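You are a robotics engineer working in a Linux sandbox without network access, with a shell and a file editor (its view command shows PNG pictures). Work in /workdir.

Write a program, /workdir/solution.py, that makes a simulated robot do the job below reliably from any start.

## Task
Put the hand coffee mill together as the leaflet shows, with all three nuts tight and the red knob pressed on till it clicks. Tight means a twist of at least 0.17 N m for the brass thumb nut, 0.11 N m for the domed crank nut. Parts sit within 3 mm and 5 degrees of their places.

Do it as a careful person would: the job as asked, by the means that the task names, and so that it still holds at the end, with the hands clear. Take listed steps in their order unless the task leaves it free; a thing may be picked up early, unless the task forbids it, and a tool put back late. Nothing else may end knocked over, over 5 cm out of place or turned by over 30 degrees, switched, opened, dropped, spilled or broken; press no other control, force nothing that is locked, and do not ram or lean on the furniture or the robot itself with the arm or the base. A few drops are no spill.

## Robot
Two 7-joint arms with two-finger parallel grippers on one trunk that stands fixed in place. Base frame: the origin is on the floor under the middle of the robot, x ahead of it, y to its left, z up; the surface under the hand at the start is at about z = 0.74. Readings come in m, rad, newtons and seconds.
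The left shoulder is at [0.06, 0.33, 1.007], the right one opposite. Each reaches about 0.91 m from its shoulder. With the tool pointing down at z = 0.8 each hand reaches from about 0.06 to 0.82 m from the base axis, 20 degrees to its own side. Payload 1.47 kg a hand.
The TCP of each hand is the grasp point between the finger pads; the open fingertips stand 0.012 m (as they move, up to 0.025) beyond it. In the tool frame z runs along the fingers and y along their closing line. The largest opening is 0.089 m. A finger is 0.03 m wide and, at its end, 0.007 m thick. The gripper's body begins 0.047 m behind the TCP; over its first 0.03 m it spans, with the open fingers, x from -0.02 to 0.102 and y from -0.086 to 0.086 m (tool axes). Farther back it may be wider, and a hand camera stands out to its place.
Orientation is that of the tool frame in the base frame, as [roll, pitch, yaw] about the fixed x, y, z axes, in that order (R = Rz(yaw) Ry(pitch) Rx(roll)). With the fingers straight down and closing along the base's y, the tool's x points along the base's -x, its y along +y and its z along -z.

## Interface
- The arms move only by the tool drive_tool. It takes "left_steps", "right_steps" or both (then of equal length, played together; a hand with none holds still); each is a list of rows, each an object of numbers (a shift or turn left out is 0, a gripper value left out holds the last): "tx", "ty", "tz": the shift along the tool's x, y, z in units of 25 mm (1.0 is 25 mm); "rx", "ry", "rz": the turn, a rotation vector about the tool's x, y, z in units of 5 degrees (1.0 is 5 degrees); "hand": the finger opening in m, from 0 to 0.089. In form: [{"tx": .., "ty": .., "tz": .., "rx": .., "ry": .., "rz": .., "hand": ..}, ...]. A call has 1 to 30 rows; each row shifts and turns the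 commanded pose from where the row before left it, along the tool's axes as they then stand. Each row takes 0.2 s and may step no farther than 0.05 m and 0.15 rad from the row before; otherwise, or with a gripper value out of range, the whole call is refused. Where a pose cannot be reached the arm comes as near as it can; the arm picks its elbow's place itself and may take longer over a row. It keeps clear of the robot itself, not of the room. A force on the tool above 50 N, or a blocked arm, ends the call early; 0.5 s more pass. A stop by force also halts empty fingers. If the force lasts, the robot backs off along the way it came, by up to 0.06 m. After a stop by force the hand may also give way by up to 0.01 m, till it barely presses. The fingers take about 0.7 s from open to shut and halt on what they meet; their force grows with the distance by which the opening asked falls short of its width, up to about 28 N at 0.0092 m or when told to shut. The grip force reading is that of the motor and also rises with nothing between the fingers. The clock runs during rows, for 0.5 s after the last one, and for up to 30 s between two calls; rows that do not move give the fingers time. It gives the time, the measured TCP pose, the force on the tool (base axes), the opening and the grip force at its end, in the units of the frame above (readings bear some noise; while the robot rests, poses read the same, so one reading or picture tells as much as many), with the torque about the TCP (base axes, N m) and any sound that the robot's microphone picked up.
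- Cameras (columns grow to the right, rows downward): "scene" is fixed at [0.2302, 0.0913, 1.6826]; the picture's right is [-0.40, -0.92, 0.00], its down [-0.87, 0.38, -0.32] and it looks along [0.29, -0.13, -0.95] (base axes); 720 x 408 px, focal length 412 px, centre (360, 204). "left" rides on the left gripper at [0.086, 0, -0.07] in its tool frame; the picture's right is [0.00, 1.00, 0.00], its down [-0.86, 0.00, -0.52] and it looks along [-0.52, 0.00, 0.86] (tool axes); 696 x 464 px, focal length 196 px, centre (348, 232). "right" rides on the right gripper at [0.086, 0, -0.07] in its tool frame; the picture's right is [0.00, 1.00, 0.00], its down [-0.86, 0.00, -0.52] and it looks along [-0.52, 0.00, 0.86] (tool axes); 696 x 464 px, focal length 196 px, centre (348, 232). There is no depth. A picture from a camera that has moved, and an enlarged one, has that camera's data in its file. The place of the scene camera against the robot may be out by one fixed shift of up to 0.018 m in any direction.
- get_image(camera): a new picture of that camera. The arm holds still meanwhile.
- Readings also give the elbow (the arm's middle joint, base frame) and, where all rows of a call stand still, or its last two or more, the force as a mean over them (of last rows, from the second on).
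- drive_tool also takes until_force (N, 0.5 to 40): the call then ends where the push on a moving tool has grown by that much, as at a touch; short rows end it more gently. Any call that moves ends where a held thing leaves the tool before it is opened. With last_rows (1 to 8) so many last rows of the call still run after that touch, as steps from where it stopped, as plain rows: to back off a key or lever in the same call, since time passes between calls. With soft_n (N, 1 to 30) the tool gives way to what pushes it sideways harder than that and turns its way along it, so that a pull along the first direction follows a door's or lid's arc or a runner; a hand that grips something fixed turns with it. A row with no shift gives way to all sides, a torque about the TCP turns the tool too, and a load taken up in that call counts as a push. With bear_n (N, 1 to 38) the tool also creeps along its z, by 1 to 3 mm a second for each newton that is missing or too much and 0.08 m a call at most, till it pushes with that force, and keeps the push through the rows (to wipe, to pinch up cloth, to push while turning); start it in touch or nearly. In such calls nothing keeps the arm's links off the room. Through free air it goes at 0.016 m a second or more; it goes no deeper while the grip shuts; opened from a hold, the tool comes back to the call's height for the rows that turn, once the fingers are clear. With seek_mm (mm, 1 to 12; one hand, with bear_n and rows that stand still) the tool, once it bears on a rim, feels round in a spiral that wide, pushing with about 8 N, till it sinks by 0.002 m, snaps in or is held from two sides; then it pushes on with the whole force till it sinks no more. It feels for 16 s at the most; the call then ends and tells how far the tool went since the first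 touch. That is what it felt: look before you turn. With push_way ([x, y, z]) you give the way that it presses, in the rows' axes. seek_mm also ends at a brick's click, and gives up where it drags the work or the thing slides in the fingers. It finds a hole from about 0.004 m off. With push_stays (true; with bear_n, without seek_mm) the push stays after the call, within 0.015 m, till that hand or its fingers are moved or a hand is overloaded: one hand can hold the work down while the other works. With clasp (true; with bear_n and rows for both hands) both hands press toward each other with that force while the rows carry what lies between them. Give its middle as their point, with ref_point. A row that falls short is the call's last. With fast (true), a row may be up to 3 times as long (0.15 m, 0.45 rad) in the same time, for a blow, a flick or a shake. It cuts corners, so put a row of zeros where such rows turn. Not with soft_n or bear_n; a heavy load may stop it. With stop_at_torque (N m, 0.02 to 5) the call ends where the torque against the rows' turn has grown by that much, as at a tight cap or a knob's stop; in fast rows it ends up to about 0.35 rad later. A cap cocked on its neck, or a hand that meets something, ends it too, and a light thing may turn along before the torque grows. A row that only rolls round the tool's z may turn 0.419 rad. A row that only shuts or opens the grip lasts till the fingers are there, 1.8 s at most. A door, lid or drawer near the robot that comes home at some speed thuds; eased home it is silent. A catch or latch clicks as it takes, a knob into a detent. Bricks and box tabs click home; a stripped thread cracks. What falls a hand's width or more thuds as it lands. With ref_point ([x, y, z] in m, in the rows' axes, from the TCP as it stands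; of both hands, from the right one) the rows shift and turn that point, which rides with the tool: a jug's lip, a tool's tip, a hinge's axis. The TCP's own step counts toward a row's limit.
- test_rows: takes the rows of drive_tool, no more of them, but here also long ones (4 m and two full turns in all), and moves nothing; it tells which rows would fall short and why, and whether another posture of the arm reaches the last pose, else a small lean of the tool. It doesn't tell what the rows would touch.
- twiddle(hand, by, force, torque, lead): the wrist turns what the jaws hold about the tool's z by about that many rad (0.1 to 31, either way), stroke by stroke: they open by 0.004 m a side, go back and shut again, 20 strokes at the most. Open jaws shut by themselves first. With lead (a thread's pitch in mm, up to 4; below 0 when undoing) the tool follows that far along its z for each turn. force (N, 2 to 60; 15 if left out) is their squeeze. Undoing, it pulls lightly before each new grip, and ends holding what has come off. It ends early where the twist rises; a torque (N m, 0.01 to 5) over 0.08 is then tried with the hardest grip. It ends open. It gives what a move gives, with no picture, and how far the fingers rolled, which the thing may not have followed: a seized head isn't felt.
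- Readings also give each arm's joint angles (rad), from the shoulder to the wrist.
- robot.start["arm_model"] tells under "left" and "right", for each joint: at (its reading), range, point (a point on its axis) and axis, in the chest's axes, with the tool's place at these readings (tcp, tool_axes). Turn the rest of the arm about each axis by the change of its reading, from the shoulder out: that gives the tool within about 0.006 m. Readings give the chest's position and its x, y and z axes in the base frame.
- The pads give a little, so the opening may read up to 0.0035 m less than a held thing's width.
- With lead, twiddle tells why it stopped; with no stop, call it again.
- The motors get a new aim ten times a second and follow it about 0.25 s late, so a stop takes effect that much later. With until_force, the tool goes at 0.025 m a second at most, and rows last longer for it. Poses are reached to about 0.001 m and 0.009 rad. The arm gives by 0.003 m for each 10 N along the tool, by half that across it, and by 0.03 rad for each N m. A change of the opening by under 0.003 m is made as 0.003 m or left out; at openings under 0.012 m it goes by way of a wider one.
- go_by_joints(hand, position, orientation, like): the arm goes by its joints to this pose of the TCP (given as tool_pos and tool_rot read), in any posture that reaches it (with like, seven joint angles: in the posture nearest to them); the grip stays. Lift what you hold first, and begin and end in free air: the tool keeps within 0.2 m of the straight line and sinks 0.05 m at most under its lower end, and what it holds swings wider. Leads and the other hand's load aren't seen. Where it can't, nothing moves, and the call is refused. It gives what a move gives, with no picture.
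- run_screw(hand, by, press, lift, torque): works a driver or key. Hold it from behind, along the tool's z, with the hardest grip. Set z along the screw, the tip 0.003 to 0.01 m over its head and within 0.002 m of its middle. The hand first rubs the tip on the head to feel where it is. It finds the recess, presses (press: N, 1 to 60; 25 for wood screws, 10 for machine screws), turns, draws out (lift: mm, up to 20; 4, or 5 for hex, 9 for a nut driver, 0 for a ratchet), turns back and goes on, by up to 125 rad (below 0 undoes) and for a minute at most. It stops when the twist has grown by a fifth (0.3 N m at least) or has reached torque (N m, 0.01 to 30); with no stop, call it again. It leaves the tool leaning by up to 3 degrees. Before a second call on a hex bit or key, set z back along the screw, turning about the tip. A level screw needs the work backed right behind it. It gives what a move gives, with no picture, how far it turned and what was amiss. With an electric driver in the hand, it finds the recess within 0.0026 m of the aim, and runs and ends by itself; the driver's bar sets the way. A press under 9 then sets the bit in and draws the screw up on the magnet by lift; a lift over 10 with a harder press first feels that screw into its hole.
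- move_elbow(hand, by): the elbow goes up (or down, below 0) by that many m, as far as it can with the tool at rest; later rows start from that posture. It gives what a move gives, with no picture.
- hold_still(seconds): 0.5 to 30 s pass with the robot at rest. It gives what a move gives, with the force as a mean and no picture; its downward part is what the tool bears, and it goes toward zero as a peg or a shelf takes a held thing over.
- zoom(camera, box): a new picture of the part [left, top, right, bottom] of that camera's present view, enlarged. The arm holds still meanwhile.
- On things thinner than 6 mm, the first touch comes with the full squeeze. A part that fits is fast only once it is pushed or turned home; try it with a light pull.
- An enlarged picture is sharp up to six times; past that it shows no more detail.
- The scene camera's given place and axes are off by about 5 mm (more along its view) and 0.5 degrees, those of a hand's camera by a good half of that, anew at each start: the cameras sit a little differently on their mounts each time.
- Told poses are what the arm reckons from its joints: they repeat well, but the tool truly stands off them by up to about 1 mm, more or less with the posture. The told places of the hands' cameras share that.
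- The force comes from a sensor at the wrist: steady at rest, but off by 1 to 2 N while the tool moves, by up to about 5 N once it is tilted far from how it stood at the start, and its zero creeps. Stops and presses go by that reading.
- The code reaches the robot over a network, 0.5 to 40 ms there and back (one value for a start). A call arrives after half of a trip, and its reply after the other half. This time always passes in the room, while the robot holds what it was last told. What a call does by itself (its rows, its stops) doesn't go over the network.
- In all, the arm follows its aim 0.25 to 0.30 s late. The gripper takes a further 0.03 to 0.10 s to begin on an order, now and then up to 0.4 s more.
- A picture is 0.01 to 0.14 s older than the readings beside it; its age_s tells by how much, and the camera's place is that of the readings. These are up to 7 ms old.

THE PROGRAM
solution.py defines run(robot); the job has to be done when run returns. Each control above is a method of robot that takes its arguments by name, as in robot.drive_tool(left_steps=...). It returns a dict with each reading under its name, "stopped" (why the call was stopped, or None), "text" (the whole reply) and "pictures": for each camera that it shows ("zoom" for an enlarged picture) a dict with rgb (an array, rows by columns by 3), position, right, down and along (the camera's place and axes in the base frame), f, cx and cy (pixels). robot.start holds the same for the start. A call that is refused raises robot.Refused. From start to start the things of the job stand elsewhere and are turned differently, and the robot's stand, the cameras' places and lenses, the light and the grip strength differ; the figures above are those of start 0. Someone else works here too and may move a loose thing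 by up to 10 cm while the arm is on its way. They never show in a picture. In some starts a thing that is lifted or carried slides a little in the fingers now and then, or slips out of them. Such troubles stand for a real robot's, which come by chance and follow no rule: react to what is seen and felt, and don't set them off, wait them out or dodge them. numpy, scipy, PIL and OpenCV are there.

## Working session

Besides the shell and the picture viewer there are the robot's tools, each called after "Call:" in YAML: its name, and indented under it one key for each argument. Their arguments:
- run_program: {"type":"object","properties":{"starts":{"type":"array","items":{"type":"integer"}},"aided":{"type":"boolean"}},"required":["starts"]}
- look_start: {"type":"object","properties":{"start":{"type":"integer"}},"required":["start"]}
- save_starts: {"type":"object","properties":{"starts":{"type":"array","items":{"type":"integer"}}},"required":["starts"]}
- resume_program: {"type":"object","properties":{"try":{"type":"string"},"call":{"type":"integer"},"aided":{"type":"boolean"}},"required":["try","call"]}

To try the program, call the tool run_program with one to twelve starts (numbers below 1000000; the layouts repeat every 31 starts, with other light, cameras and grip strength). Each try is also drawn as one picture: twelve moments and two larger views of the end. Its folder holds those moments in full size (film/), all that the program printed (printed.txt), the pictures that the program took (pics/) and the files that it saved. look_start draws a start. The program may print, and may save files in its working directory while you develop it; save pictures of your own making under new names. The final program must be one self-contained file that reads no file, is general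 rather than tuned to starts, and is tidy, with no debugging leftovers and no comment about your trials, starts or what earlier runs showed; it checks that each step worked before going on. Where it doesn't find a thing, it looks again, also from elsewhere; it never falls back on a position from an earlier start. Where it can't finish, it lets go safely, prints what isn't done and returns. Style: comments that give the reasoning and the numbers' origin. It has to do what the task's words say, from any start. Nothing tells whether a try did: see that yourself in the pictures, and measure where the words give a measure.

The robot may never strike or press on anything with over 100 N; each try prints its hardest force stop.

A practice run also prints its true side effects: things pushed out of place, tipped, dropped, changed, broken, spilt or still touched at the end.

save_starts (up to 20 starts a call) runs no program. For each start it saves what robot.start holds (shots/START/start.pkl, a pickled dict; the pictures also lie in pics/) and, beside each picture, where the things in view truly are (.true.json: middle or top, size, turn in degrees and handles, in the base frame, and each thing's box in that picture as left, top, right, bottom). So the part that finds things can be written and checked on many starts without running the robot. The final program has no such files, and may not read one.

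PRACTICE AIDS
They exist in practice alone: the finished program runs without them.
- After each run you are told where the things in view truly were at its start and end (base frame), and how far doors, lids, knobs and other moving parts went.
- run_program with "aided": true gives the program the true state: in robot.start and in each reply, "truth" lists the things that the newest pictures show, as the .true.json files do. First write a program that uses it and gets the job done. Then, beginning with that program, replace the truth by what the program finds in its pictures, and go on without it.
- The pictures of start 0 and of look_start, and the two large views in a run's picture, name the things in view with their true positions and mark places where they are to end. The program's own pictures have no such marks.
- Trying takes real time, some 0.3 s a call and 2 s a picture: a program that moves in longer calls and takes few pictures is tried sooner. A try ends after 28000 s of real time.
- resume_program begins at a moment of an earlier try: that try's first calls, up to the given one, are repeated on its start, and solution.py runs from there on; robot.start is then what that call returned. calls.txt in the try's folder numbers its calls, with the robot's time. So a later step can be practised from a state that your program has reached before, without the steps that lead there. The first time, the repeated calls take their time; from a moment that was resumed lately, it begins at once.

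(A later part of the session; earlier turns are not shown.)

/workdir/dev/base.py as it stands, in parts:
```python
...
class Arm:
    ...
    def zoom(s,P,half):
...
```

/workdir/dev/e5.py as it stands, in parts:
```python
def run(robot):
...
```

View /workdir/pics/t.png

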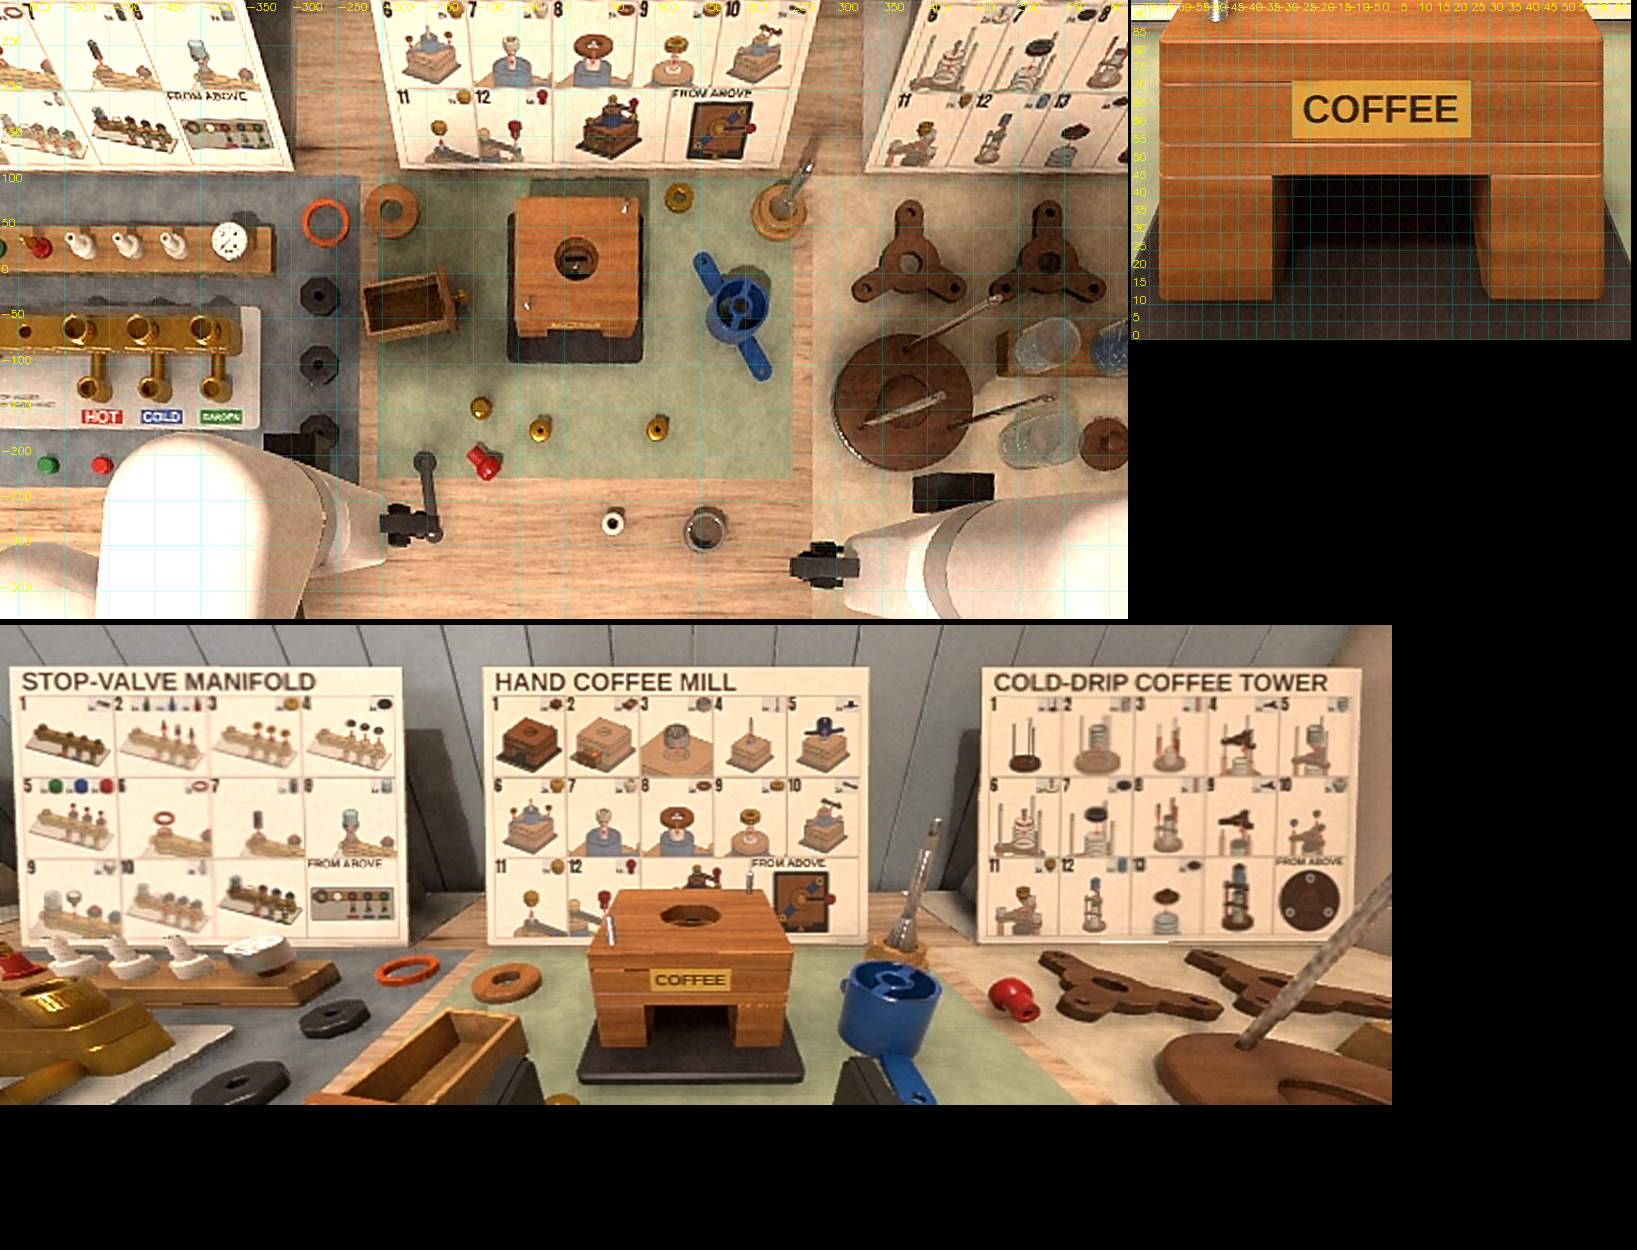

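```bash
cd /workdir
cat > dev/p1_arm.py <<'EOF'
"""Puts the hand coffee mill together in the order of its leaflet.

Lengths are in mm and angles in rad, in the base frame, unless a comment says otherwise.
The sizes of parts and hand were measured on enlarged, rectified camera pictures.
"""
import cv2
import numpy as np
from scipy.spatial.transform import Rotation

deg = np.radians
BENCH = 740.0                      # height of the bench top
UP = np.array([0.0, 0.0, 1.0])


class Trouble(Exception):
    """A step did not go as planned; the text says how."""


# ---------------------------------------------------------------- geometry

def spin(vector):
    """The rotation matrix of a rotation vector."""
    return Rotation.from_rotvec(vector).as_matrix()


def spin_of(matrix):
    """The rotation vector of a rotation matrix."""
    return Rotation.from_matrix(matrix).as_rotvec()


def yawed(angle):
    return spin(UP * angle)


def heading(angle):
    return np.array([np.cos(angle), np.sin(angle), 0.0])


def wrap(angle, period=2 * np.pi):
    return (angle + period / 2) % period - period / 2


def unit(v):
    return v / np.maximum(np.linalg.norm(v, axis=-1, keepdims=True), 1e-9)


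class Pose:
    """A place and an orientation; a @ b is b carried along with a."""

    def __init__(self, p, R=None):
        self.p = np.array(p, float)
        self.R = np.eye(3) if R is None else np.array(R, float)

    def __matmul__(self, other):
        return Pose(self.p + self.R @ other.p, self.R @ other.R)

    def __add__(self, shift):
        return Pose(self.p + shift, self.R)

    def inverse(self):
        return Pose(-self.R.T @ self.p, self.R.T)

    def outward(self, points):
        return points @ self.R.T + self.p

    def inward(self, points):
        return (points - self.p) @ self.R

    def turned(self, vector, about):
        R = spin(vector)
        return Pose(about + R @ (self.p - about), R @ self.R)

    @property
    def yaw(self):
        return np.arctan2(self.R[1, 0], self.R[0, 0])

    @property
    def tilt(self):
        return np.arccos(np.clip(self.R[2, 2], -1, 1))


def attitude(azimuth, lean):
    """Tool axes with the fingers leaning from straight down toward `azimuth`.

    The camera is on the upper side, so a lean lifts it clear of the work, and the
    closing line stays level, so upright parts are gripped squarely at any lean.
    """
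    return yawed(azimuth) @ spin([0, -lean, 0]) @ np.diag([1.0, -1.0, -1.0])


# ---------------------------------------------------------------- the arms

CAMERA_PITCH = deg(31.13)          # the hand camera looks this far back toward the fingers
CAMERA = Pose([86, 0, -70], np.array([[0, 1, 0],
                                      [-np.cos(CAMERA_PITCH), 0, -np.sin(CAMERA_PITCH)],
                                      [-np.sin(CAMERA_PITCH), 0, np.cos(CAMERA_PITCH)]]).T)
WIDE_OPEN = 88.7


def tip_reach(width):
    """How far the fingertips stand beyond the TCP: they swing on links 54.7 mm long."""
    return 25 - 54.7 + np.sqrt(54.7 ** 2 - (width / 2 - 9.1) ** 2)


class Arm:
    """One arm: its latest readings, its kinematics and its plain moves."""

    def __init__(self, robot, side, start):
        self.robot, self.side = robot, side
        self.sign = 1 if side == "left" else -1
        self.camera = CAMERA       # in the tool frame, until it is calibrated
        self.read(start)
        model, chest = start["arm_model"][side], np.array(start["chest position"])
        self.q0 = np.array(model["at"])
        self.limits = np.array(model["range"])
        self.points = (np.array(model["point"]) + chest) * 1000
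        self.axes = unit(np.array(model["axis"]))
        self.tool0 = Pose((np.array(model["tcp"]) + chest) * 1000, self.tool.R)

    def read(self, reply):
        get = lambda name: np.array(reply[f"{self.side}_{name}"], float)
        self.tool = Pose(get("tool_pos") * 1000, Rotation.from_euler("xyz", get("tool_rot")).as_matrix())
        self.force, self.moment = get("contact_force"), get("moment")
        self.width, self.q = float(get("width")) * 1000, get("joint angles")
        self.stopped, self.text = reply.get("stopped"), reply.get("text", "")

    def forward(self, q):
        """Tool places, tool axes, joint points and joint axes for rows of joint angles."""
        R, t = np.tile(np.eye(3), (len(q), 1, 1)), np.zeros((len(q), 3))
        points, axes = [], []
        for point, axis, angle in zip(self.points, self.axes, (q - self.q0).T):
            points.append(R @ point + t)
            axes.append(R @ axis)
            R = R @ spin(axis * angle[:, None])
            t = points[-1] - R @ point
        return R @ self.tool0.p + t, R @ self.tool0.R, np.stack(points, 1), np.stack(axes, 1)

    def solve(self, poses, q, rounds=40):
        """Joint angles for the poses, by damped least squares from the rows of q.

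        The spare freedom keeps the elbow upright (third joint near zero). Also gives how
        well each posture serves: 0 if it misses its pose or is close to a joint's end or
        to full stretch, else the Jacobian's smallest singular value.
        """
        p, R = np.array([a.p for a in poses]), np.array([a.R for a in poses])
        q = np.array(q, float)
        for i in range(rounds + 1):
            p1, R1, points, axes = self.forward(q)
            error = np.c_[(p - p1) / 1000, 0.3 * spin_of(R @ R1.transpose(0, 2, 1))]
            J = np.concatenate([np.cross(axes, p1[:, None] - points) / 1000, 0.3 * axes], 2)
            JJ = J.transpose(0, 2, 1) @ J
            if i == rounds:
                break
            late = i >= rounds - 6
            inverse = J @ np.linalg.inv(JJ + (1e-5 if late else 3e-4) * np.eye(6))
            bias = np.zeros_like(q)
            bias[:, 2] = 0 if late else -0.3 * q[:, 2]
            step = bias + np.einsum("nij,nj->ni", inverse, error - np.einsum("nij,ni->nj", J, bias))
            step *= np.minimum(1, 0.5 / np.maximum(np.abs(step).max(1, keepdims=True), 1e-9))
            q = np.clip(q + step, self.limits[:, 0], self.limits[:, 1])
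        room = np.minimum(q - self.limits[:, 0], self.limits[:, 1] - q).min(1)
        good = (np.linalg.norm(error, axis=1) < 5e-4) & (room > 0.12) & (q[:, 3] > 0.6) & (np.abs(q[:, 2]) < 1)
        return q, good * np.sqrt(np.linalg.eigvalsh(JJ)[:, 0].clip(0))

    def postures(self, poses):
        """The best joint angles for each pose, tried from several postures of the wrist."""
        wrists = [(0, 0.8, 0), (0, 0.8, 2.3), (0, 0.8, -2.3), (1.2, 0.8, -1.2), (-1.2, 0.8, 1.2), (0, -0.7, 0)]
        seeds = []
        for pose in poses:
            x, y, _ = pose.p - 200 * pose.R[:, 2] - self.points[0]
            seeds += [(-self.sign * np.arctan2(y, x), 0.3, 0, 1.8, *wrist) for wrist in wrists]
        q, merit = self.solve([pose for pose in poses for _ in wrists], seeds)
        rank = np.where(merit > 0, merit - 0.012 * np.abs(q[:, 4]) - 0.003 * np.abs(q[:, 6]), -1)
        best = rank.reshape(len(poses), -1).argmax(1) + len(wrists) * np.arange(len(poses))
        return q[best], merit[best]

    def rows(self, poses, start=None):
        """Rows of drive_tool that lead through the poses (units: 25 mm and 5 degrees)."""
        rows, last = [], start or self.tool
        for pose in poses:
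            step = last.inverse() @ pose
            values = np.r_[step.p / 25, spin_of(step.R) / deg(5)]
            rows.append(dict(zip(("tx", "ty", "tz", "rx", "ry", "rz"), map(float, values))))
            last = pose
        return rows

    def drive(self, rows, **options):
        self.read(self.robot.drive_tool(**{self.side + "_steps": rows}, **options))

    def move(self, goal, step=35.0, width=None, **options):
        """Goes straight to the goal in rows of at most `step`; a stop ends the move."""
        start = self.tool
        shift, turn = goal.p - start.p, spin_of(goal.R @ start.R.T)
        n = int(max(np.linalg.norm(shift) / step, np.linalg.norm(turn) / 0.13)) + 1
        rows = self.rows([Pose(start.p + shift * k, spin(turn * k) @ start.R) for k in np.arange(1, n + 1) / n])
        if width is not None:
            rows[0]["hand"] = min(width, WIDE_OPEN) / 1000
        for i in range(0, n, 30):
            self.drive(rows[i:i + 30], **options)
            if self.stopped:
                break

    def trim(self, goal, point, within=0.25):
        """Takes out what a move left over, until the tool's `point` is where the goal has it."""
        for _ in range(3):
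            off = np.linalg.norm(self.tool.outward(point) - goal.outward(point))
            if off < within and np.linalg.norm(spin_of(goal.R @ self.tool.R.T)) < 0.006:
                break
            self.move(goal)

    def swing(self, goal, q):
        angles = Rotation.from_matrix(goal.R).as_euler("xyz")
        self.read(self.robot.go_by_joints(hand=self.side, position=(goal.p / 1000).tolist(),
                                          orientation=angles.tolist(), like=list(map(float, q))))

    def grip(self, width):
        self.drive([{"hand": min(width, WIDE_OPEN) / 1000}])

    def picture(self, box):
        return View(self.robot.zoom(camera=self.side, box=box)["pictures"]["zoom"], self)

    def look(self, centre, radius):
        """An enlarged picture that holds a ball of this radius round `centre`."""
        x, y, z = (self.tool @ self.camera).inward(np.asarray(centre, float))
        half = int(np.clip(196 * radius * (x * x + y * y + z * z) / max(z, 20) ** 3, 39, 232))
        u = int(np.clip(348 + 196 * x / z, 1.5 * half, 696 - 1.5 * half))
        v = int(np.clip(232 + 196 * y / z, half, 464 - half))
        return self.picture([max(0, u - 3 * half // 2), v - half, min(696, u + 3 * half // 2), v + half])
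EOF
cat > dev/p2_vision.py <<'EOF'


# ---------------------------------------------------------------- pictures

def hand_blocks(width):
    """The hand as boxes (low corner, high corner) in the tool frame, fingers first."""
    h, tip = width / 2, tip_reach(width)
    finger = [((-15.5, h, tip - 18), (15.5, h + 7, tip + 1)),
              ((-15.5, h, tip - 38), (15.5, h + 12, tip - 18)),
              ((-19, h, tip - 52), (19, h + 22, tip - 38)),
              ((-19, h, -80), (19, h + 42, tip - 52))]
    mirrored = [((a[0], -b[1], a[2]), (b[0], -a[1], b[2])) for a, b in finger]
    body = [((-31, -53, -90), (31, 53, -47)), ((-38, -50, -150), (38, 50, -90)),
            ((-72, -28, -128), (-38, 28, -78))]
    return np.array(finger + mirrored + body, float)


class View:
    """A picture of a hand camera, with the place of the hand as it was taken."""

    def __init__(self, picture, arm):
        self.rgb, self.f = picture["rgb"], picture["f"]
        self.centre = np.array([picture["cx"], picture["cy"]]) - 0.5     # pixel indices
        self.tool, self.width, self.eye = arm.tool, arm.width, arm.tool @ arm.camera
        # In the logarithm an edge is as strong in the arm's shadow as in full light.
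        self.log = cv2.GaussianBlur(np.log(self.rgb.astype(np.float32) + 12), (0, 0), 0.9)

    def project(self, points, eye=None):
        v = (eye or self.eye).inward(points)
        return self.centre + self.f * v[..., :2] / np.maximum(v[..., 2:], 1)

    def sample(self, uv, image=None):
        uv = uv.astype(np.float32)
        return cv2.remap(self.log if image is None else image, uv[..., 0], uv[..., 1],
                         cv2.INTER_LINEAR, borderMode=cv2.BORDER_REPLICATE)

    def shows(self, points):
        """Which points lie in the picture and not behind the hand."""
        uv = self.project(points)
        seen = ((uv > 4) & (uv < np.array(self.rgb.shape[1::-1]) - 5)).all(1)
        eye = self.tool.inward(self.eye.p)
        ray = self.tool.inward(points) - eye + 1e-6
        for low, high in hand_blocks(self.width + 1)[:9]:
            a, b = (low - [1, 0, 0] - eye) / ray, (high + [1, 0, 1] - eye) / ray
            enter, leave = np.minimum(a, b).max(1), np.maximum(a, b).min(1)
            seen &= (enter > leave) | (enter > 1) | (leave < 0)
        return seen

    def normals(self, points, tangents, eye=None):
        """Pixels of edge points, and the unit normals of the edges there."""
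        uv = self.project(points, eye)
        along = unit(self.project(points + 0.05 * tangents, eye) - uv)
        return uv, np.c_[-along[:, 1], along[:, 0]]

    def nearest_edges(self, uv, normals, reach, rising=False):
        """Offset (pixels) and strength of the best edge within `reach` along each normal."""
        steps = np.arange(-int(2 * reach) - 2, int(2 * reach) + 3) / 2
        cut = self.sample(uv[:, None] + steps[None, :, None] * normals[:, None])
        slope = cut[:, 2:] - cut[:, :-2]
        slope = slope.mean(2).clip(0) if rising else np.sqrt((slope ** 2).mean(2))
        peak = (slope[:, 1:-1] >= slope[:, :-2]) & (slope[:, 1:-1] > slope[:, 2:])
        # Near edges are preferred, so that a strong neighbour does not draw the model off.
        k = (np.sqrt(slope[:, 1:-1]) * peak * np.exp(-0.7 * (steps[2:-2] / reach) ** 2)).argmax(1)
        i = np.arange(len(uv))
        before, at, after = slope[i, k], slope[i, k + 1], slope[i, k + 2]
        shift = (0.25 * (before - after) / np.minimum(before - 2 * at + after, -1e-6)).clip(-0.5, 0.5)
        return steps[k + 2] + shift, at * peak[i, k]

    def flat(self, centre, half, pitch, image=None):
        """The picture laid flat on the level plane through `centre`: rows along x, columns along y."""
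        ticks = np.arange(-round(half / pitch), round(half / pitch) + 1) * pitch
        grid = np.stack(np.meshgrid(ticks, ticks, [0.0], indexing="ij"), -1)[:, :, 0] + centre
        return self.sample(self.project(grid), image), grid


def robust_step(J, residuals, weights, scale, pull, widths):
    """One Gauss-Newton step with Cauchy weights and a prior that pulls by `pull`."""
    w = weights / (1 + (residuals / scale) ** 2)
    prior = 1 / np.square(widths)
    return np.linalg.solve(J.T @ (J * w[:, None]) + np.diag(prior), J.T @ (w * residuals) + prior * pull)


# ---------------------------------------------------------------- camera calibration

def finger_outline(width):
    """Points, tangents and outward directions on the edges that the hand shows its camera."""
    h, tip = width / 2, tip_reach(width)
    lines = [((15, h + 2.8, tip), (15, h + 6.2, tip), (0, 0, 1), 6),                # tip
             ((15, h + 7, tip - 1.5), (15, h + 7, tip - 15.5), (0, 1, 0), 12),      # back, thin part
             ((15, h + 11.55, tip - 20), (15, h + 11.55, tip - 32), (0, 1, 0), 12),  # back, thick part
             ((9, h, tip + 1.2), (-9, h, tip + 1.2), (0, -1, 0), 12),               # end of the pad
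             ((-15.5, h, tip - 5), (-15.5, h, tip - 30), (0, -1, 0), 14)]           # far side of the pad
    if width < 60:
        lines.append(((15, h + 9, tip - 18), (15, h + 10.8, tip - 18), (0, 0, 1), 6))   # step in the back
    if width < 30:
        lines.append(((29.9, h + 4, -47), (29.9, h + 14, -47), (-1, 0, 0), 16))     # rim of the white body
    rows = [np.c_[np.linspace(a, b, n), np.tile(unit(np.subtract(b, a)), (n, 1)), np.tile(out, (n, 1))]
            for a, b, out, n in lines]
    rows = np.vstack(rows)
    rows = np.vstack([rows, rows * np.tile([1, -1, 1], 3)])
    return rows[:, :3], rows[:, 3:6], rows[:, 6:]


def camera_from_fingers(views):
    """The camera's true pose in the tool frame, and the share of finger edges that agree.

    The mount is off by several mm, far more than the fits allow. The black fingers stand at
    known places in the tool frame, right where parts are held, so they make the best gauge.
    """
    outlines = [finger_outline(view.width) for view in views]
    mount = lambda x: Pose(CAMERA.p + CAMERA.R @ x[:3], CAMERA.R @ spin(x[3:]))

    # A first guess: the shift that puts dark just inside the outline and light just outside.
    shifts = np.mgrid[-9:9.1:0.6, -9:9.1:0.6, -12:12.1:2].reshape(3, -1).T
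    score = np.zeros(len(shifts))
    for view, (points, _, out) in zip(views, outlines):
        grey = cv2.GaussianBlur(view.log.mean(2), (0, 0), 2)
        keep = points[:, 2] > -40
        light, dark = (view.sample(view.project(side[None] - (shifts @ CAMERA.R.T)[:, None], CAMERA), grey)
                       for side in ((points + 0.8 * out)[keep], (points - 0.8 * out)[keep]))
        score += (light - dark).clip(-0.3, 0.3).sum(1)
    x = np.r_[shifts[score.argmax()], 0, 0, 0]

    nudges = np.diag([0.01] * 3 + [1e-4] * 3)
    for reach in (10, 10, 7, 5, 4, 3, 3, 2, 2):
        J, offsets, weights = [], [], []
        for view, (points, tangents, out) in zip(views, outlines):
            uv, n = view.normals(points, tangents, mount(x))
            n *= np.sign(((view.project(points + 0.1 * out, mount(x)) - uv) * n).sum(1))[:, None]
            offset, strength = view.nearest_edges(uv, n, reach, rising=True)
            J.append(np.array([((view.project(points, mount(x + d)) - uv) * n).sum(1) / d.sum() for d in nudges]).T)
            offsets.append(offset)
            weights.append(strength > 0.04)
        offsets, weights = np.concatenate(offsets), np.concatenate(weights)
        x += robust_step(np.vstack(J), offsets, weights, reach / 3, -x, [4, 4, 8, 0.01, 0.01, 0.01])
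    return mount(x), np.mean(weights & (np.abs(offsets) < 0.8))


# ---------------------------------------------------------------- shapes and their fitting

class Turned:
    """A turned piece: a closed profile of (radius, height) about an upright axis at `at`.

    `rims` are the corners whose circles show as edges; `flanks` are the corners from which a
    straight side runs to the next corner and shows as an outline.
    """

    def __init__(self, profile, rims, flanks=(), at=(0, 0, 0)):
        self.profile, self.rims, self.flanks = np.array(profile, float), rims, flanks
        self.at = np.array(at, float)
        self.low = self.profile[:, 1].min()
        cells = np.round((self.profile - [0, self.low]) * 10).astype(np.int32)
        solid = np.zeros(cells.max(0)[::-1] + 4, np.uint8)
        cv2.fillPoly(solid, [cells + [0, 1]], 1)
        self.solid = cv2.erode(solid, np.ones((3, 3), np.uint8)) > 0      # cells of 0.1 mm

    def holds(self, points):
        d = points - self.at
        i = np.round((d[..., 2] - self.low) * 10 + 1).astype(int).clip(0, self.solid.shape[0] - 1)
        j = np.round(np.hypot(d[..., 0], d[..., 1]) * 10).astype(int).clip(0, self.solid.shape[1] - 1)
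        return self.solid[i, j]

    def edges(self, eye):
        eye = eye - self.at
        points, tangents = [np.zeros((0, 3))], [np.zeros((0, 3))]
        for r, z in self.profile[list(self.rims)]:
            a = np.linspace(0, 2 * np.pi, int(np.clip(5 * r, 24, 90)), endpoint=False)
            points.append(np.c_[r * np.cos(a), r * np.sin(a), np.full_like(a, z)])
            tangents.append(np.c_[-np.sin(a), np.cos(a), np.zeros_like(a)])
        for k in self.flanks:
            (r0, z0), (r1, z1) = self.profile[k], self.profile[k + 1]
            # The outline lies where the surface's normal is square to the line of sight.
            cosine = (r0 + (eye[2] - z0) * (r1 - r0) / (z1 - z0)) / max(np.hypot(*eye[:2]), 1e-6)
            if abs(cosine) < 0.9:
                for a in np.arctan2(eye[1], eye[0]) + np.arccos(cosine) * np.array([1, -1]):
                    ends = r0 * heading(a) + z0 * UP, r1 * heading(a) + z1 * UP
                    line = np.linspace(*ends, int(np.clip(abs(z1 - z0), 6, 30)))[1:-1]
                    points.append(line)
                    tangents.append(np.tile(unit(ends[1] - ends[0]), (len(line), 1)))
        return np.vstack(points) + self.at, np.vstack(tangents)


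class Block:
    """A box-shaped piece that hides what lies behind or in it."""

    def __init__(self, low, high):
        self.low, self.high = np.array(low) + 0.15, np.array(high) - 0.15

    def holds(self, points):
        return ((points > self.low) & (points < self.high)).all(-1)

    def edges(self, eye):
        return np.zeros((0, 3)), np.zeros((0, 3))


class Lines:
    """Straight edges, each given by its two ends."""

    def __init__(self, *lines):
        runs = [np.linspace(a, b, int(np.clip(np.linalg.norm(np.subtract(a, b)) / 2, 6, 30)))[1:-1] for a, b in lines]
        self.points = np.vstack(runs)
        self.tangents = np.vstack([np.tile(unit(run[-1] - run[0]), (len(run), 1)) for run in runs])

    def holds(self, points):
        return np.zeros(points.shape[:-1], bool)

    def edges(self, eye):
        return self.points, self.tangents


def visible_edges(shape, eye):
    """The edge points of a shape (a list of pieces) that an eye sees, all in the shape's frame."""
    points, tangents = map(np.vstack, zip(*(piece.edges(eye) for piece in shape)))
    sight = points[:, None] + unit(eye - points)[:, None] * np.geomspace(0.6, 130, 70)[:, None]
    free = ~np.any([piece.holds(sight).any(1) for piece in shape], 0)
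    return points[free], tangents[free]


def edges_in(view, shape, pose):
    points, tangents = visible_edges(shape, pose.inward(view.eye.p))
    points, tangents = pose.outward(points), tangents @ pose.R.T
    seen = view.shows(points)
    return points[seen], tangents[seen]


def slide_search(view, shape, pose, axes, reach):
    """The shift along two axes, up to `reach`, that lays the shape's edges best on the picture's."""
    points, tangents = edges_in(view, shape, pose)
    if len(points) < 12:
        return np.zeros(3)
    pitch = max(0.4, reach / 22)
    scale = view.f / view.eye.inward(points)[:, 2].mean()             # pixels per mm
    smooth = cv2.GaussianBlur(view.log, (0, 0), max(0.7 * pitch * scale, 0.8))
    gx, gy = cv2.Sobel(smooth, -1, 1, 0), cv2.Sobel(smooth, -1, 0, 1)
    # The gradient with its angle doubled: the same for light-to-dark and dark-to-light.
    field = np.dstack([(gx * gx - gy * gy).mean(2), (2 * gx * gy).mean(2)])
    size = np.linalg.norm(field, axis=2, keepdims=True)
    field /= size + 3 * np.median(size) + 1e-6
    uv, n = view.normals(points, tangents)
    doubled = np.c_[n[:, 0] ** 2 - n[:, 1] ** 2, 2 * n[:, 0] * n[:, 1]]
    ticks = np.arange(-reach, reach + 1e-6, pitch)
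    shifts = np.stack(np.meshgrid(ticks, ticks), -1).reshape(-1, 2) @ axes
    score = (view.sample(view.project(points + shifts[:, None]), field) * doubled).sum(2).mean(1)
    return shifts[(score - 0.03 * np.linalg.norm(shifts, axis=1) / reach).argmax()]


def fit(views, shape, pose, widths, search=0.0, frame=np.eye(3), pivot=(0, 0, 0), first=1.2):
    """The pose that lays the shape's edges on those in the pictures, and the share that agree.

    `widths` tells how far the pose may be off: three shifts along and three turns about the
    columns of `frame`, the turns round the shape's point `pivot`. With `search`, the shifts
    along the first two columns are tried out that far to begin with.
    """
    if search:
        pose = pose + slide_search(views[-1], shape, pose, frame.T[:2], search)
    widths, moved, support = np.maximum(widths, 1e-6), np.zeros(6), 0.0
    for reach in np.r_[first, first, np.geomspace(first, 0.3, 6), 0.3]:
        about = pose.outward(np.array(pivot, float))
        J, offsets, weights = [], [], []
        for view in views:
            points, tangents = edges_in(view, shape, pose)
            if len(points) < 12:
                continue
            scale = view.f / view.eye.inward(points)[:, 2].mean()
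            uv, n = view.normals(points, tangents)
            offset, strength = view.nearest_edges(uv, n, max(reach * scale, 1.5))
            motions = [np.tile(axis, (len(points), 1)) for axis in frame.T]
            motions += [np.cross(axis, points - about) for axis in frame.T]
            J.append(np.array([((view.project(points + 1e-3 * m) - uv) * n).sum(1) for m in motions]).T * 1e3 / scale)
            offsets.append(offset / scale)
            weights.append(np.clip(strength / 0.02 - 0.5, 0, 1))
        if not J:
            return pose, 0.0
        J, offsets, weights = np.vstack(J), np.concatenate(offsets), np.concatenate(weights)
        # Neighbouring points share their errors, so all together count as good to 0.04 mm.
        x = robust_step(J, offsets, weights / (0.04 ** 2 * len(offsets) / 2), reach / 2.5, -moved, widths)
        moved += x
        pose = pose.turned(frame @ x[3:], about) + frame @ x[:3]
        support = np.mean(weights * (np.abs(offsets) < max(0.2, 0.8 / scale)))
    return pose, support
EOF
cat > dev/p3_parts.py <<'EOF'


# ---------------------------------------------------------------- the mill and its parts
# Each shape has its origin at the middle of its underside, standing as it is fitted. The mill's
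# frame is on the bench under the middle of its pocket, x away from the robot.

PLATE, LID, HALF_BOX = 11.5, 84.0, 62.5      # top of the iron plate, top and half width of the box
POCKET_DEPTH, SPINDLE_FOOT = 12.0, 54.0
STUDS = np.array([[-50.0, 50, 0], [50, -50, 0]])
STUD_TOP, EAR, EAR_SPAN = 103.0, 6.0, 70.7
CRANK_LENGTH = 78.0


def stud(at):
    return Turned([(0, LID), (3, LID), (3, STUD_TOP - 2), (2.2, STUD_TOP), (0, STUD_TOP)], [3], [1], at)


def square(half, z, cut=4):
    a = half - cut
    return [((s * half, -a, z), (s * half, a, z)) for s in (1, -1)] + [((-a, s * half, z), (a, s * half, z)) for s in (1, -1)]


BOX = [Lines(*square(HALF_BOX, LID - 0.5)),
       Turned([(22.7, LID), (22.7, LID - 12), (17.5, LID - 12), (17.5, 54), (60, 54), (60, LID)], [0])]
RING = [Turned([(15.7, 0), (22, 0), (22, 23.6), (18, 24)], [0, 1, 2, 3], [1])]
SPINDLE = [Turned([(0, 0), (14, 0), (14, 18), (7, 42), (6, 42), (6, 103), (5.4, 103), (5.4, 114), (3.8, 114),
                   (3.8, 125), (2.9, 128), (0, 128)], [2, 3, 5, 10], [2, 4, 8])]
HOPPER = [Turned([(23, 0), (29, 0), (29, 49.7), (26, 50)], [2, 3], [1]),
          Turned([(8.3, 40), (12, 40), (12, 50), (8.3, 50)], [2, 3]),
          Lines(*[((s * 32, t * 9.8, EAR), (s * 68, t * 9.8, EAR)) for s in (1, -1) for t in (1, -1)]),
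          *[Turned([(3.7, 0), (9.8, 0), (9.8, EAR), (3.7, EAR)], [3], at=(s * EAR_SPAN, 0, 0)) for s in (1, -1)]]
THUMB_NUT = [Turned([(3.2, 0), (8, 0), (8, 8), (12.1, 8), (12.1, 18.5), (11.6, 19), (3.4, 19)], [3, 4, 6], [3])]
BUSH = [Turned([(6.3, 0), (8, 0), (8, 8.5), (12, 8.5), (12, 22), (11, 23), (6.5, 23)], [3, 4, 6], [3])]
COVER = [Turned([(12.7, 0), (30, 0), (30, 10), (29, 11), (12.7, 11)], [1, 2, 4], [1])]
COLLAR = [Turned([(6.4, 0), (15.7, 0), (15.7, 10), (7.2, 10), (6.4, 9.2)], [1, 2, 3])]
DOMED_NUT = [Turned([(0, 0), (9, 0), (9, 5), (12.1, 5), (12.1, 17.5), (7.4, 23), (0, 23)], [3, 4, 5], [3])]
KNOB = [Turned([(3, 0), (9, 0), (9, 17), (14, 22), (14, 33), (9, 38), (0, 38), (0, 16), (3, 16)],
               [1, 3, 4, 5], [1, 2, 3, 4])]
# The crank's origin is under its hexagonal hole; its x runs toward the knob's pin.
HEXAGON = [6.2 * heading(k * np.pi / 3) + 10 * UP for k in range(7)]
CRANK = [Turned([(5.6, 0), (12.4, 0), (12.4, 10), (5.6, 10)], [1, 2]),
         Turned([(0, 0), (11.3, 0), (11.3, 10), (3, 10), (3, 26), (2, 27), (0, 27)], [1, 2, 5], [3], (CRANK_LENGTH, 0, 0)),
         Block((9, -6, 3), (CRANK_LENGTH, 6, 10.3)),
         Lines(*[((13, s * 6, 10), (CRANK_LENGTH - 12, s * 6, 10)) for s in (1, -1)], *zip(HEXAGON, HEXAGON[1:]))]
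# The drawer's origin is where tray and front meet; its x runs the way that it slides in.
TRAY, TRAY_HALF, TRAY_HIGH = 86.0, 27.5, 31.0
DRAWER = [Block((-8, -32.5, 0), (0, 32.5, 39)),
          Lines(*[((3, s * y, TRAY_HIGH), (TRAY - 3, s * y, TRAY_HIGH)) for s in (1, -1) for y in (TRAY_HALF, 24)],
                *[((x, -24, TRAY_HIGH), (x, 24, TRAY_HIGH)) for x in (TRAY, TRAY - 3.5)],
                *[((x, -31, 38.5), (x, 31, 38.5)) for x in (0, -8)],
                *[((-8, s * 32.5, 38.5), (0, s * 32.5, 38.5)) for s in (1, -1)])]
EOF
cat > dev/dbg.py <<'EOF'


# ---------------------------------------------------------------- development only
import pickle, time, os
np.set_printoptions(suppress=True, precision=2, linewidth=170)
_LOG = None
_N = [0]
def log(*a):
    global _LOG
    if _LOG is None: _LOG = open('log.txt', 'w')
    print(*a, file=_LOG, flush=True)
def overlay(view, items, gain=1.4):
    im = cv2.convertScaleAbs(view.rgb[..., ::-1], alpha=gain)
    for k, (shape, pose) in enumerate(items):
        for u in view.project(edges_in(view, shape, pose)[0]):
            cv2.circle(im, (int(u[0] * 16), int(u[1] * 16)), 14, ((0, 255, 0), (255, 0, 255), (255, 255, 0))[k % 3], -1, cv2.LINE_AA, 4)
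    return im
def show(tag, view, *items):
    _N[0] += 1
    os.makedirs('ov', exist_ok=True)
    cv2.imwrite(f'ov/{_N[0]:03d}_{tag}.jpg', overlay(view, items), [1, 90])
    d = {k: v for k, v in view.__dict__.items() if k not in ('log', 'tool', 'eye')}
    pickle.dump((d, (view.tool.p, view.tool.R), (view.eye.p, view.eye.R), [(p.p, p.R) for s, p in items]), open(f'ov/{_N[0]:03d}_{tag}.pkl', 'wb'))
def load_view(f):
    d, tool, eye, poses = pickle.load(open(f, 'rb'))
    v = View.__new__(View); v.__dict__.update(d); v.tool = Pose(*tool); v.eye = Pose(*eye)
    v.log = cv2.GaussianBlur(np.log(v.rgb.astype(np.float32) + 12), (0, 0), 0.9)
    return v, [Pose(*p) for p in poses]
class Spy:
    """counts calls and logs the replies"""
    def __init__(s, robot, n=0): s.r = robot; s.start = robot.start; s.Refused = robot.Refused; s.n = n; s.t0 = time.time(); s.clock = 0
    def __getattr__(s, name):
        f = getattr(s.r, name)
        def call(**kw):
            r = f(**kw); s.n += 1; s.last = r
            side = kw.get('hand') or ('left' if 'left_steps' in kw else 'right')
            if 'clock' in r and name not in ('zoom', 'get_image', 'test_rows'):
                s.clock = r['clock']
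                extra = [l for l in r['text'].split('\n') if not l.startswith(('left_', 'right_', 'clock', 'chest', 'left joints', 'right joints'))]
                opts = {k: (np.round(v, 2).tolist() if k != 'hand' else v) for k, v in kw.items() if not k.endswith('steps') and k not in ('position', 'orientation', 'like', 'hand')}
                rows = kw.get(side + '_steps', [])
                log(f"   #{s.n} t{r['clock']} {side[0]} {name[:5]} {len(rows)} {opts or ''} p{np.array(r[side + '_tool_pos']) * 1000} F{r[side + '_contact_force']} M{r[side + '_moment']} w{r[side + '_width'] * 1000:.1f}", *extra)
            return r
        return call
EOF
cat > dev/t1.py <<'EOF'
import sys,glob,json
exec(''.join(open(f'/workdir/dev/{f}.py').read() for f in ('p1_arm','p2_vision','p3_parts','dbg')))
from PIL import Image
class A: camera=CAMERA; tool=Pose([0,0,0])
for f in sorted(glob.glob('/workdir/runs/006*/grip.pkl')):
    d=pickle.load(open(f,'rb'))
    for side in ('left','right'):
        vs=[]
        for s,w,p,_,_ in d:
            if s==side: A.width=w*1000; vs.append(View(p,A))
        for sub in (vs,vs[::2]):
            t=time.time();cam,sup=camera_from_fingers(sub)
            print(f[-16:-9],side,cam.p-CAMERA.p,spin_of(cam.R@CAMERA.R.T)*1000,round(sup,2),round(time.time()-t,2))
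st=pickle.load(open('/workdir/shots/0/start.pkl','rb'))
for side,sg in (('left',1),('right',-1)):
    a=Arm(None,side,st);t=time.time()
    P=[Pose([x,sg*y,z],attitude(deg(-sg*az),deg(30))) for x,y,z in ((720,-65,970),(720,0,850),(670,100,850),(550,100,770),(380,100,770)) for az in (-90,-60,-30,0,30,60,90,135,180)]
    q,m=a.postures(P);print(time.time()-t);print((m*1000).reshape(5,-1).round(0))
print(q[[3,4,12,13,30,31]])
EOF
python3 dev/t1.py
```

```text
start31 left [-2.03 -1.13  2.01] [0.36 1.29 2.56] 0.72 2.19
start31 left [-1.97 -1.05  2.03] [0.51 0.63 3.31] 0.76 0.66
start31 right [-5.38  1.11  0.89] [ 5.28  9.12 -1.21] 0.56 1.68
start31 right [-4.49  0.8   1.81] [ 3.31 -2.19 -2.86] 0.62 0.54
start33 left [-5.76  3.11  5.75] [-6.55 15.13  1.24] 0.62 1.54
start33 left [-5.81  3.16  5.71] [-6.48 16.22  1.88] 0.68 0.83
start33 right [3.56 0.38 2.91] [-1.02 26.85 -3.58] 0.62 1.33
start33 right [3.56 0.35 2.85] [-1.14 27.59 -3.71] 0.62 0.52
start34 left [ 0.34  0.18 -0.23] [-1.25 -0.49 -2.65] 0.67 0.76
start34 left [ 0.31  0.19 -0.23] [-1.24 -0.29 -2.51] 0.75 1.15
start34 right [ 2.2   0.88 -5.44] [ 0.41  5.86 -4.16] 0.65 0.77
start34 right [ 3.17  0.73 -4.17] [-0.32 -7.12 -5.18] 0.77 0.5
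0.09102416038513184
[[  0.   0.   0.  63.  78.  65.   0.   0.   0.]
 [  0.   0.  70.  93. 106.  90.  59.   0.   0.]
 [ 39.  88. 103.  80.  76.  95.  97.  25.   0.]
 [103. 115.  89.  56.  55.  85. 102. 106.  79.]
 [132. 125.  86.  52.  51.  33.  72. 128. 128.]]
0.09460163116455078
[[  0.   0.   0.  63.  78.  65.   0.   0.   0.]
 [  0.   0.  70.  93. 106.  90.  59.   0.   0.]
 [ 38.  88. 103.  80.  76.  95.  97.  26.   0.]
 [102. 115.  89.  57.  55.  85. 102. 106.  79.]
 [131. 125.  87.  52.  50.  33.  71. 127. 128.]]
[[ 0.62  0.8  -0.02  1.04 -0.36  0.89  0.78]
 [ 0.55  0.72 -0.01  1.21 -0.01  0.69  0.02]
 [ 0.59  0.78 -0.11  1.44 -0.37  0.5   0.81]
 [ 0.41  0.74  0.06  1.53 -0.    0.35 -0.08]
 [ 1.2   0.58 -0.59  2.3   0.63 -0.07  0.11]
 [ 0.3   0.45  0.1   2.38 -0.15 -0.21  0.  ]]
```

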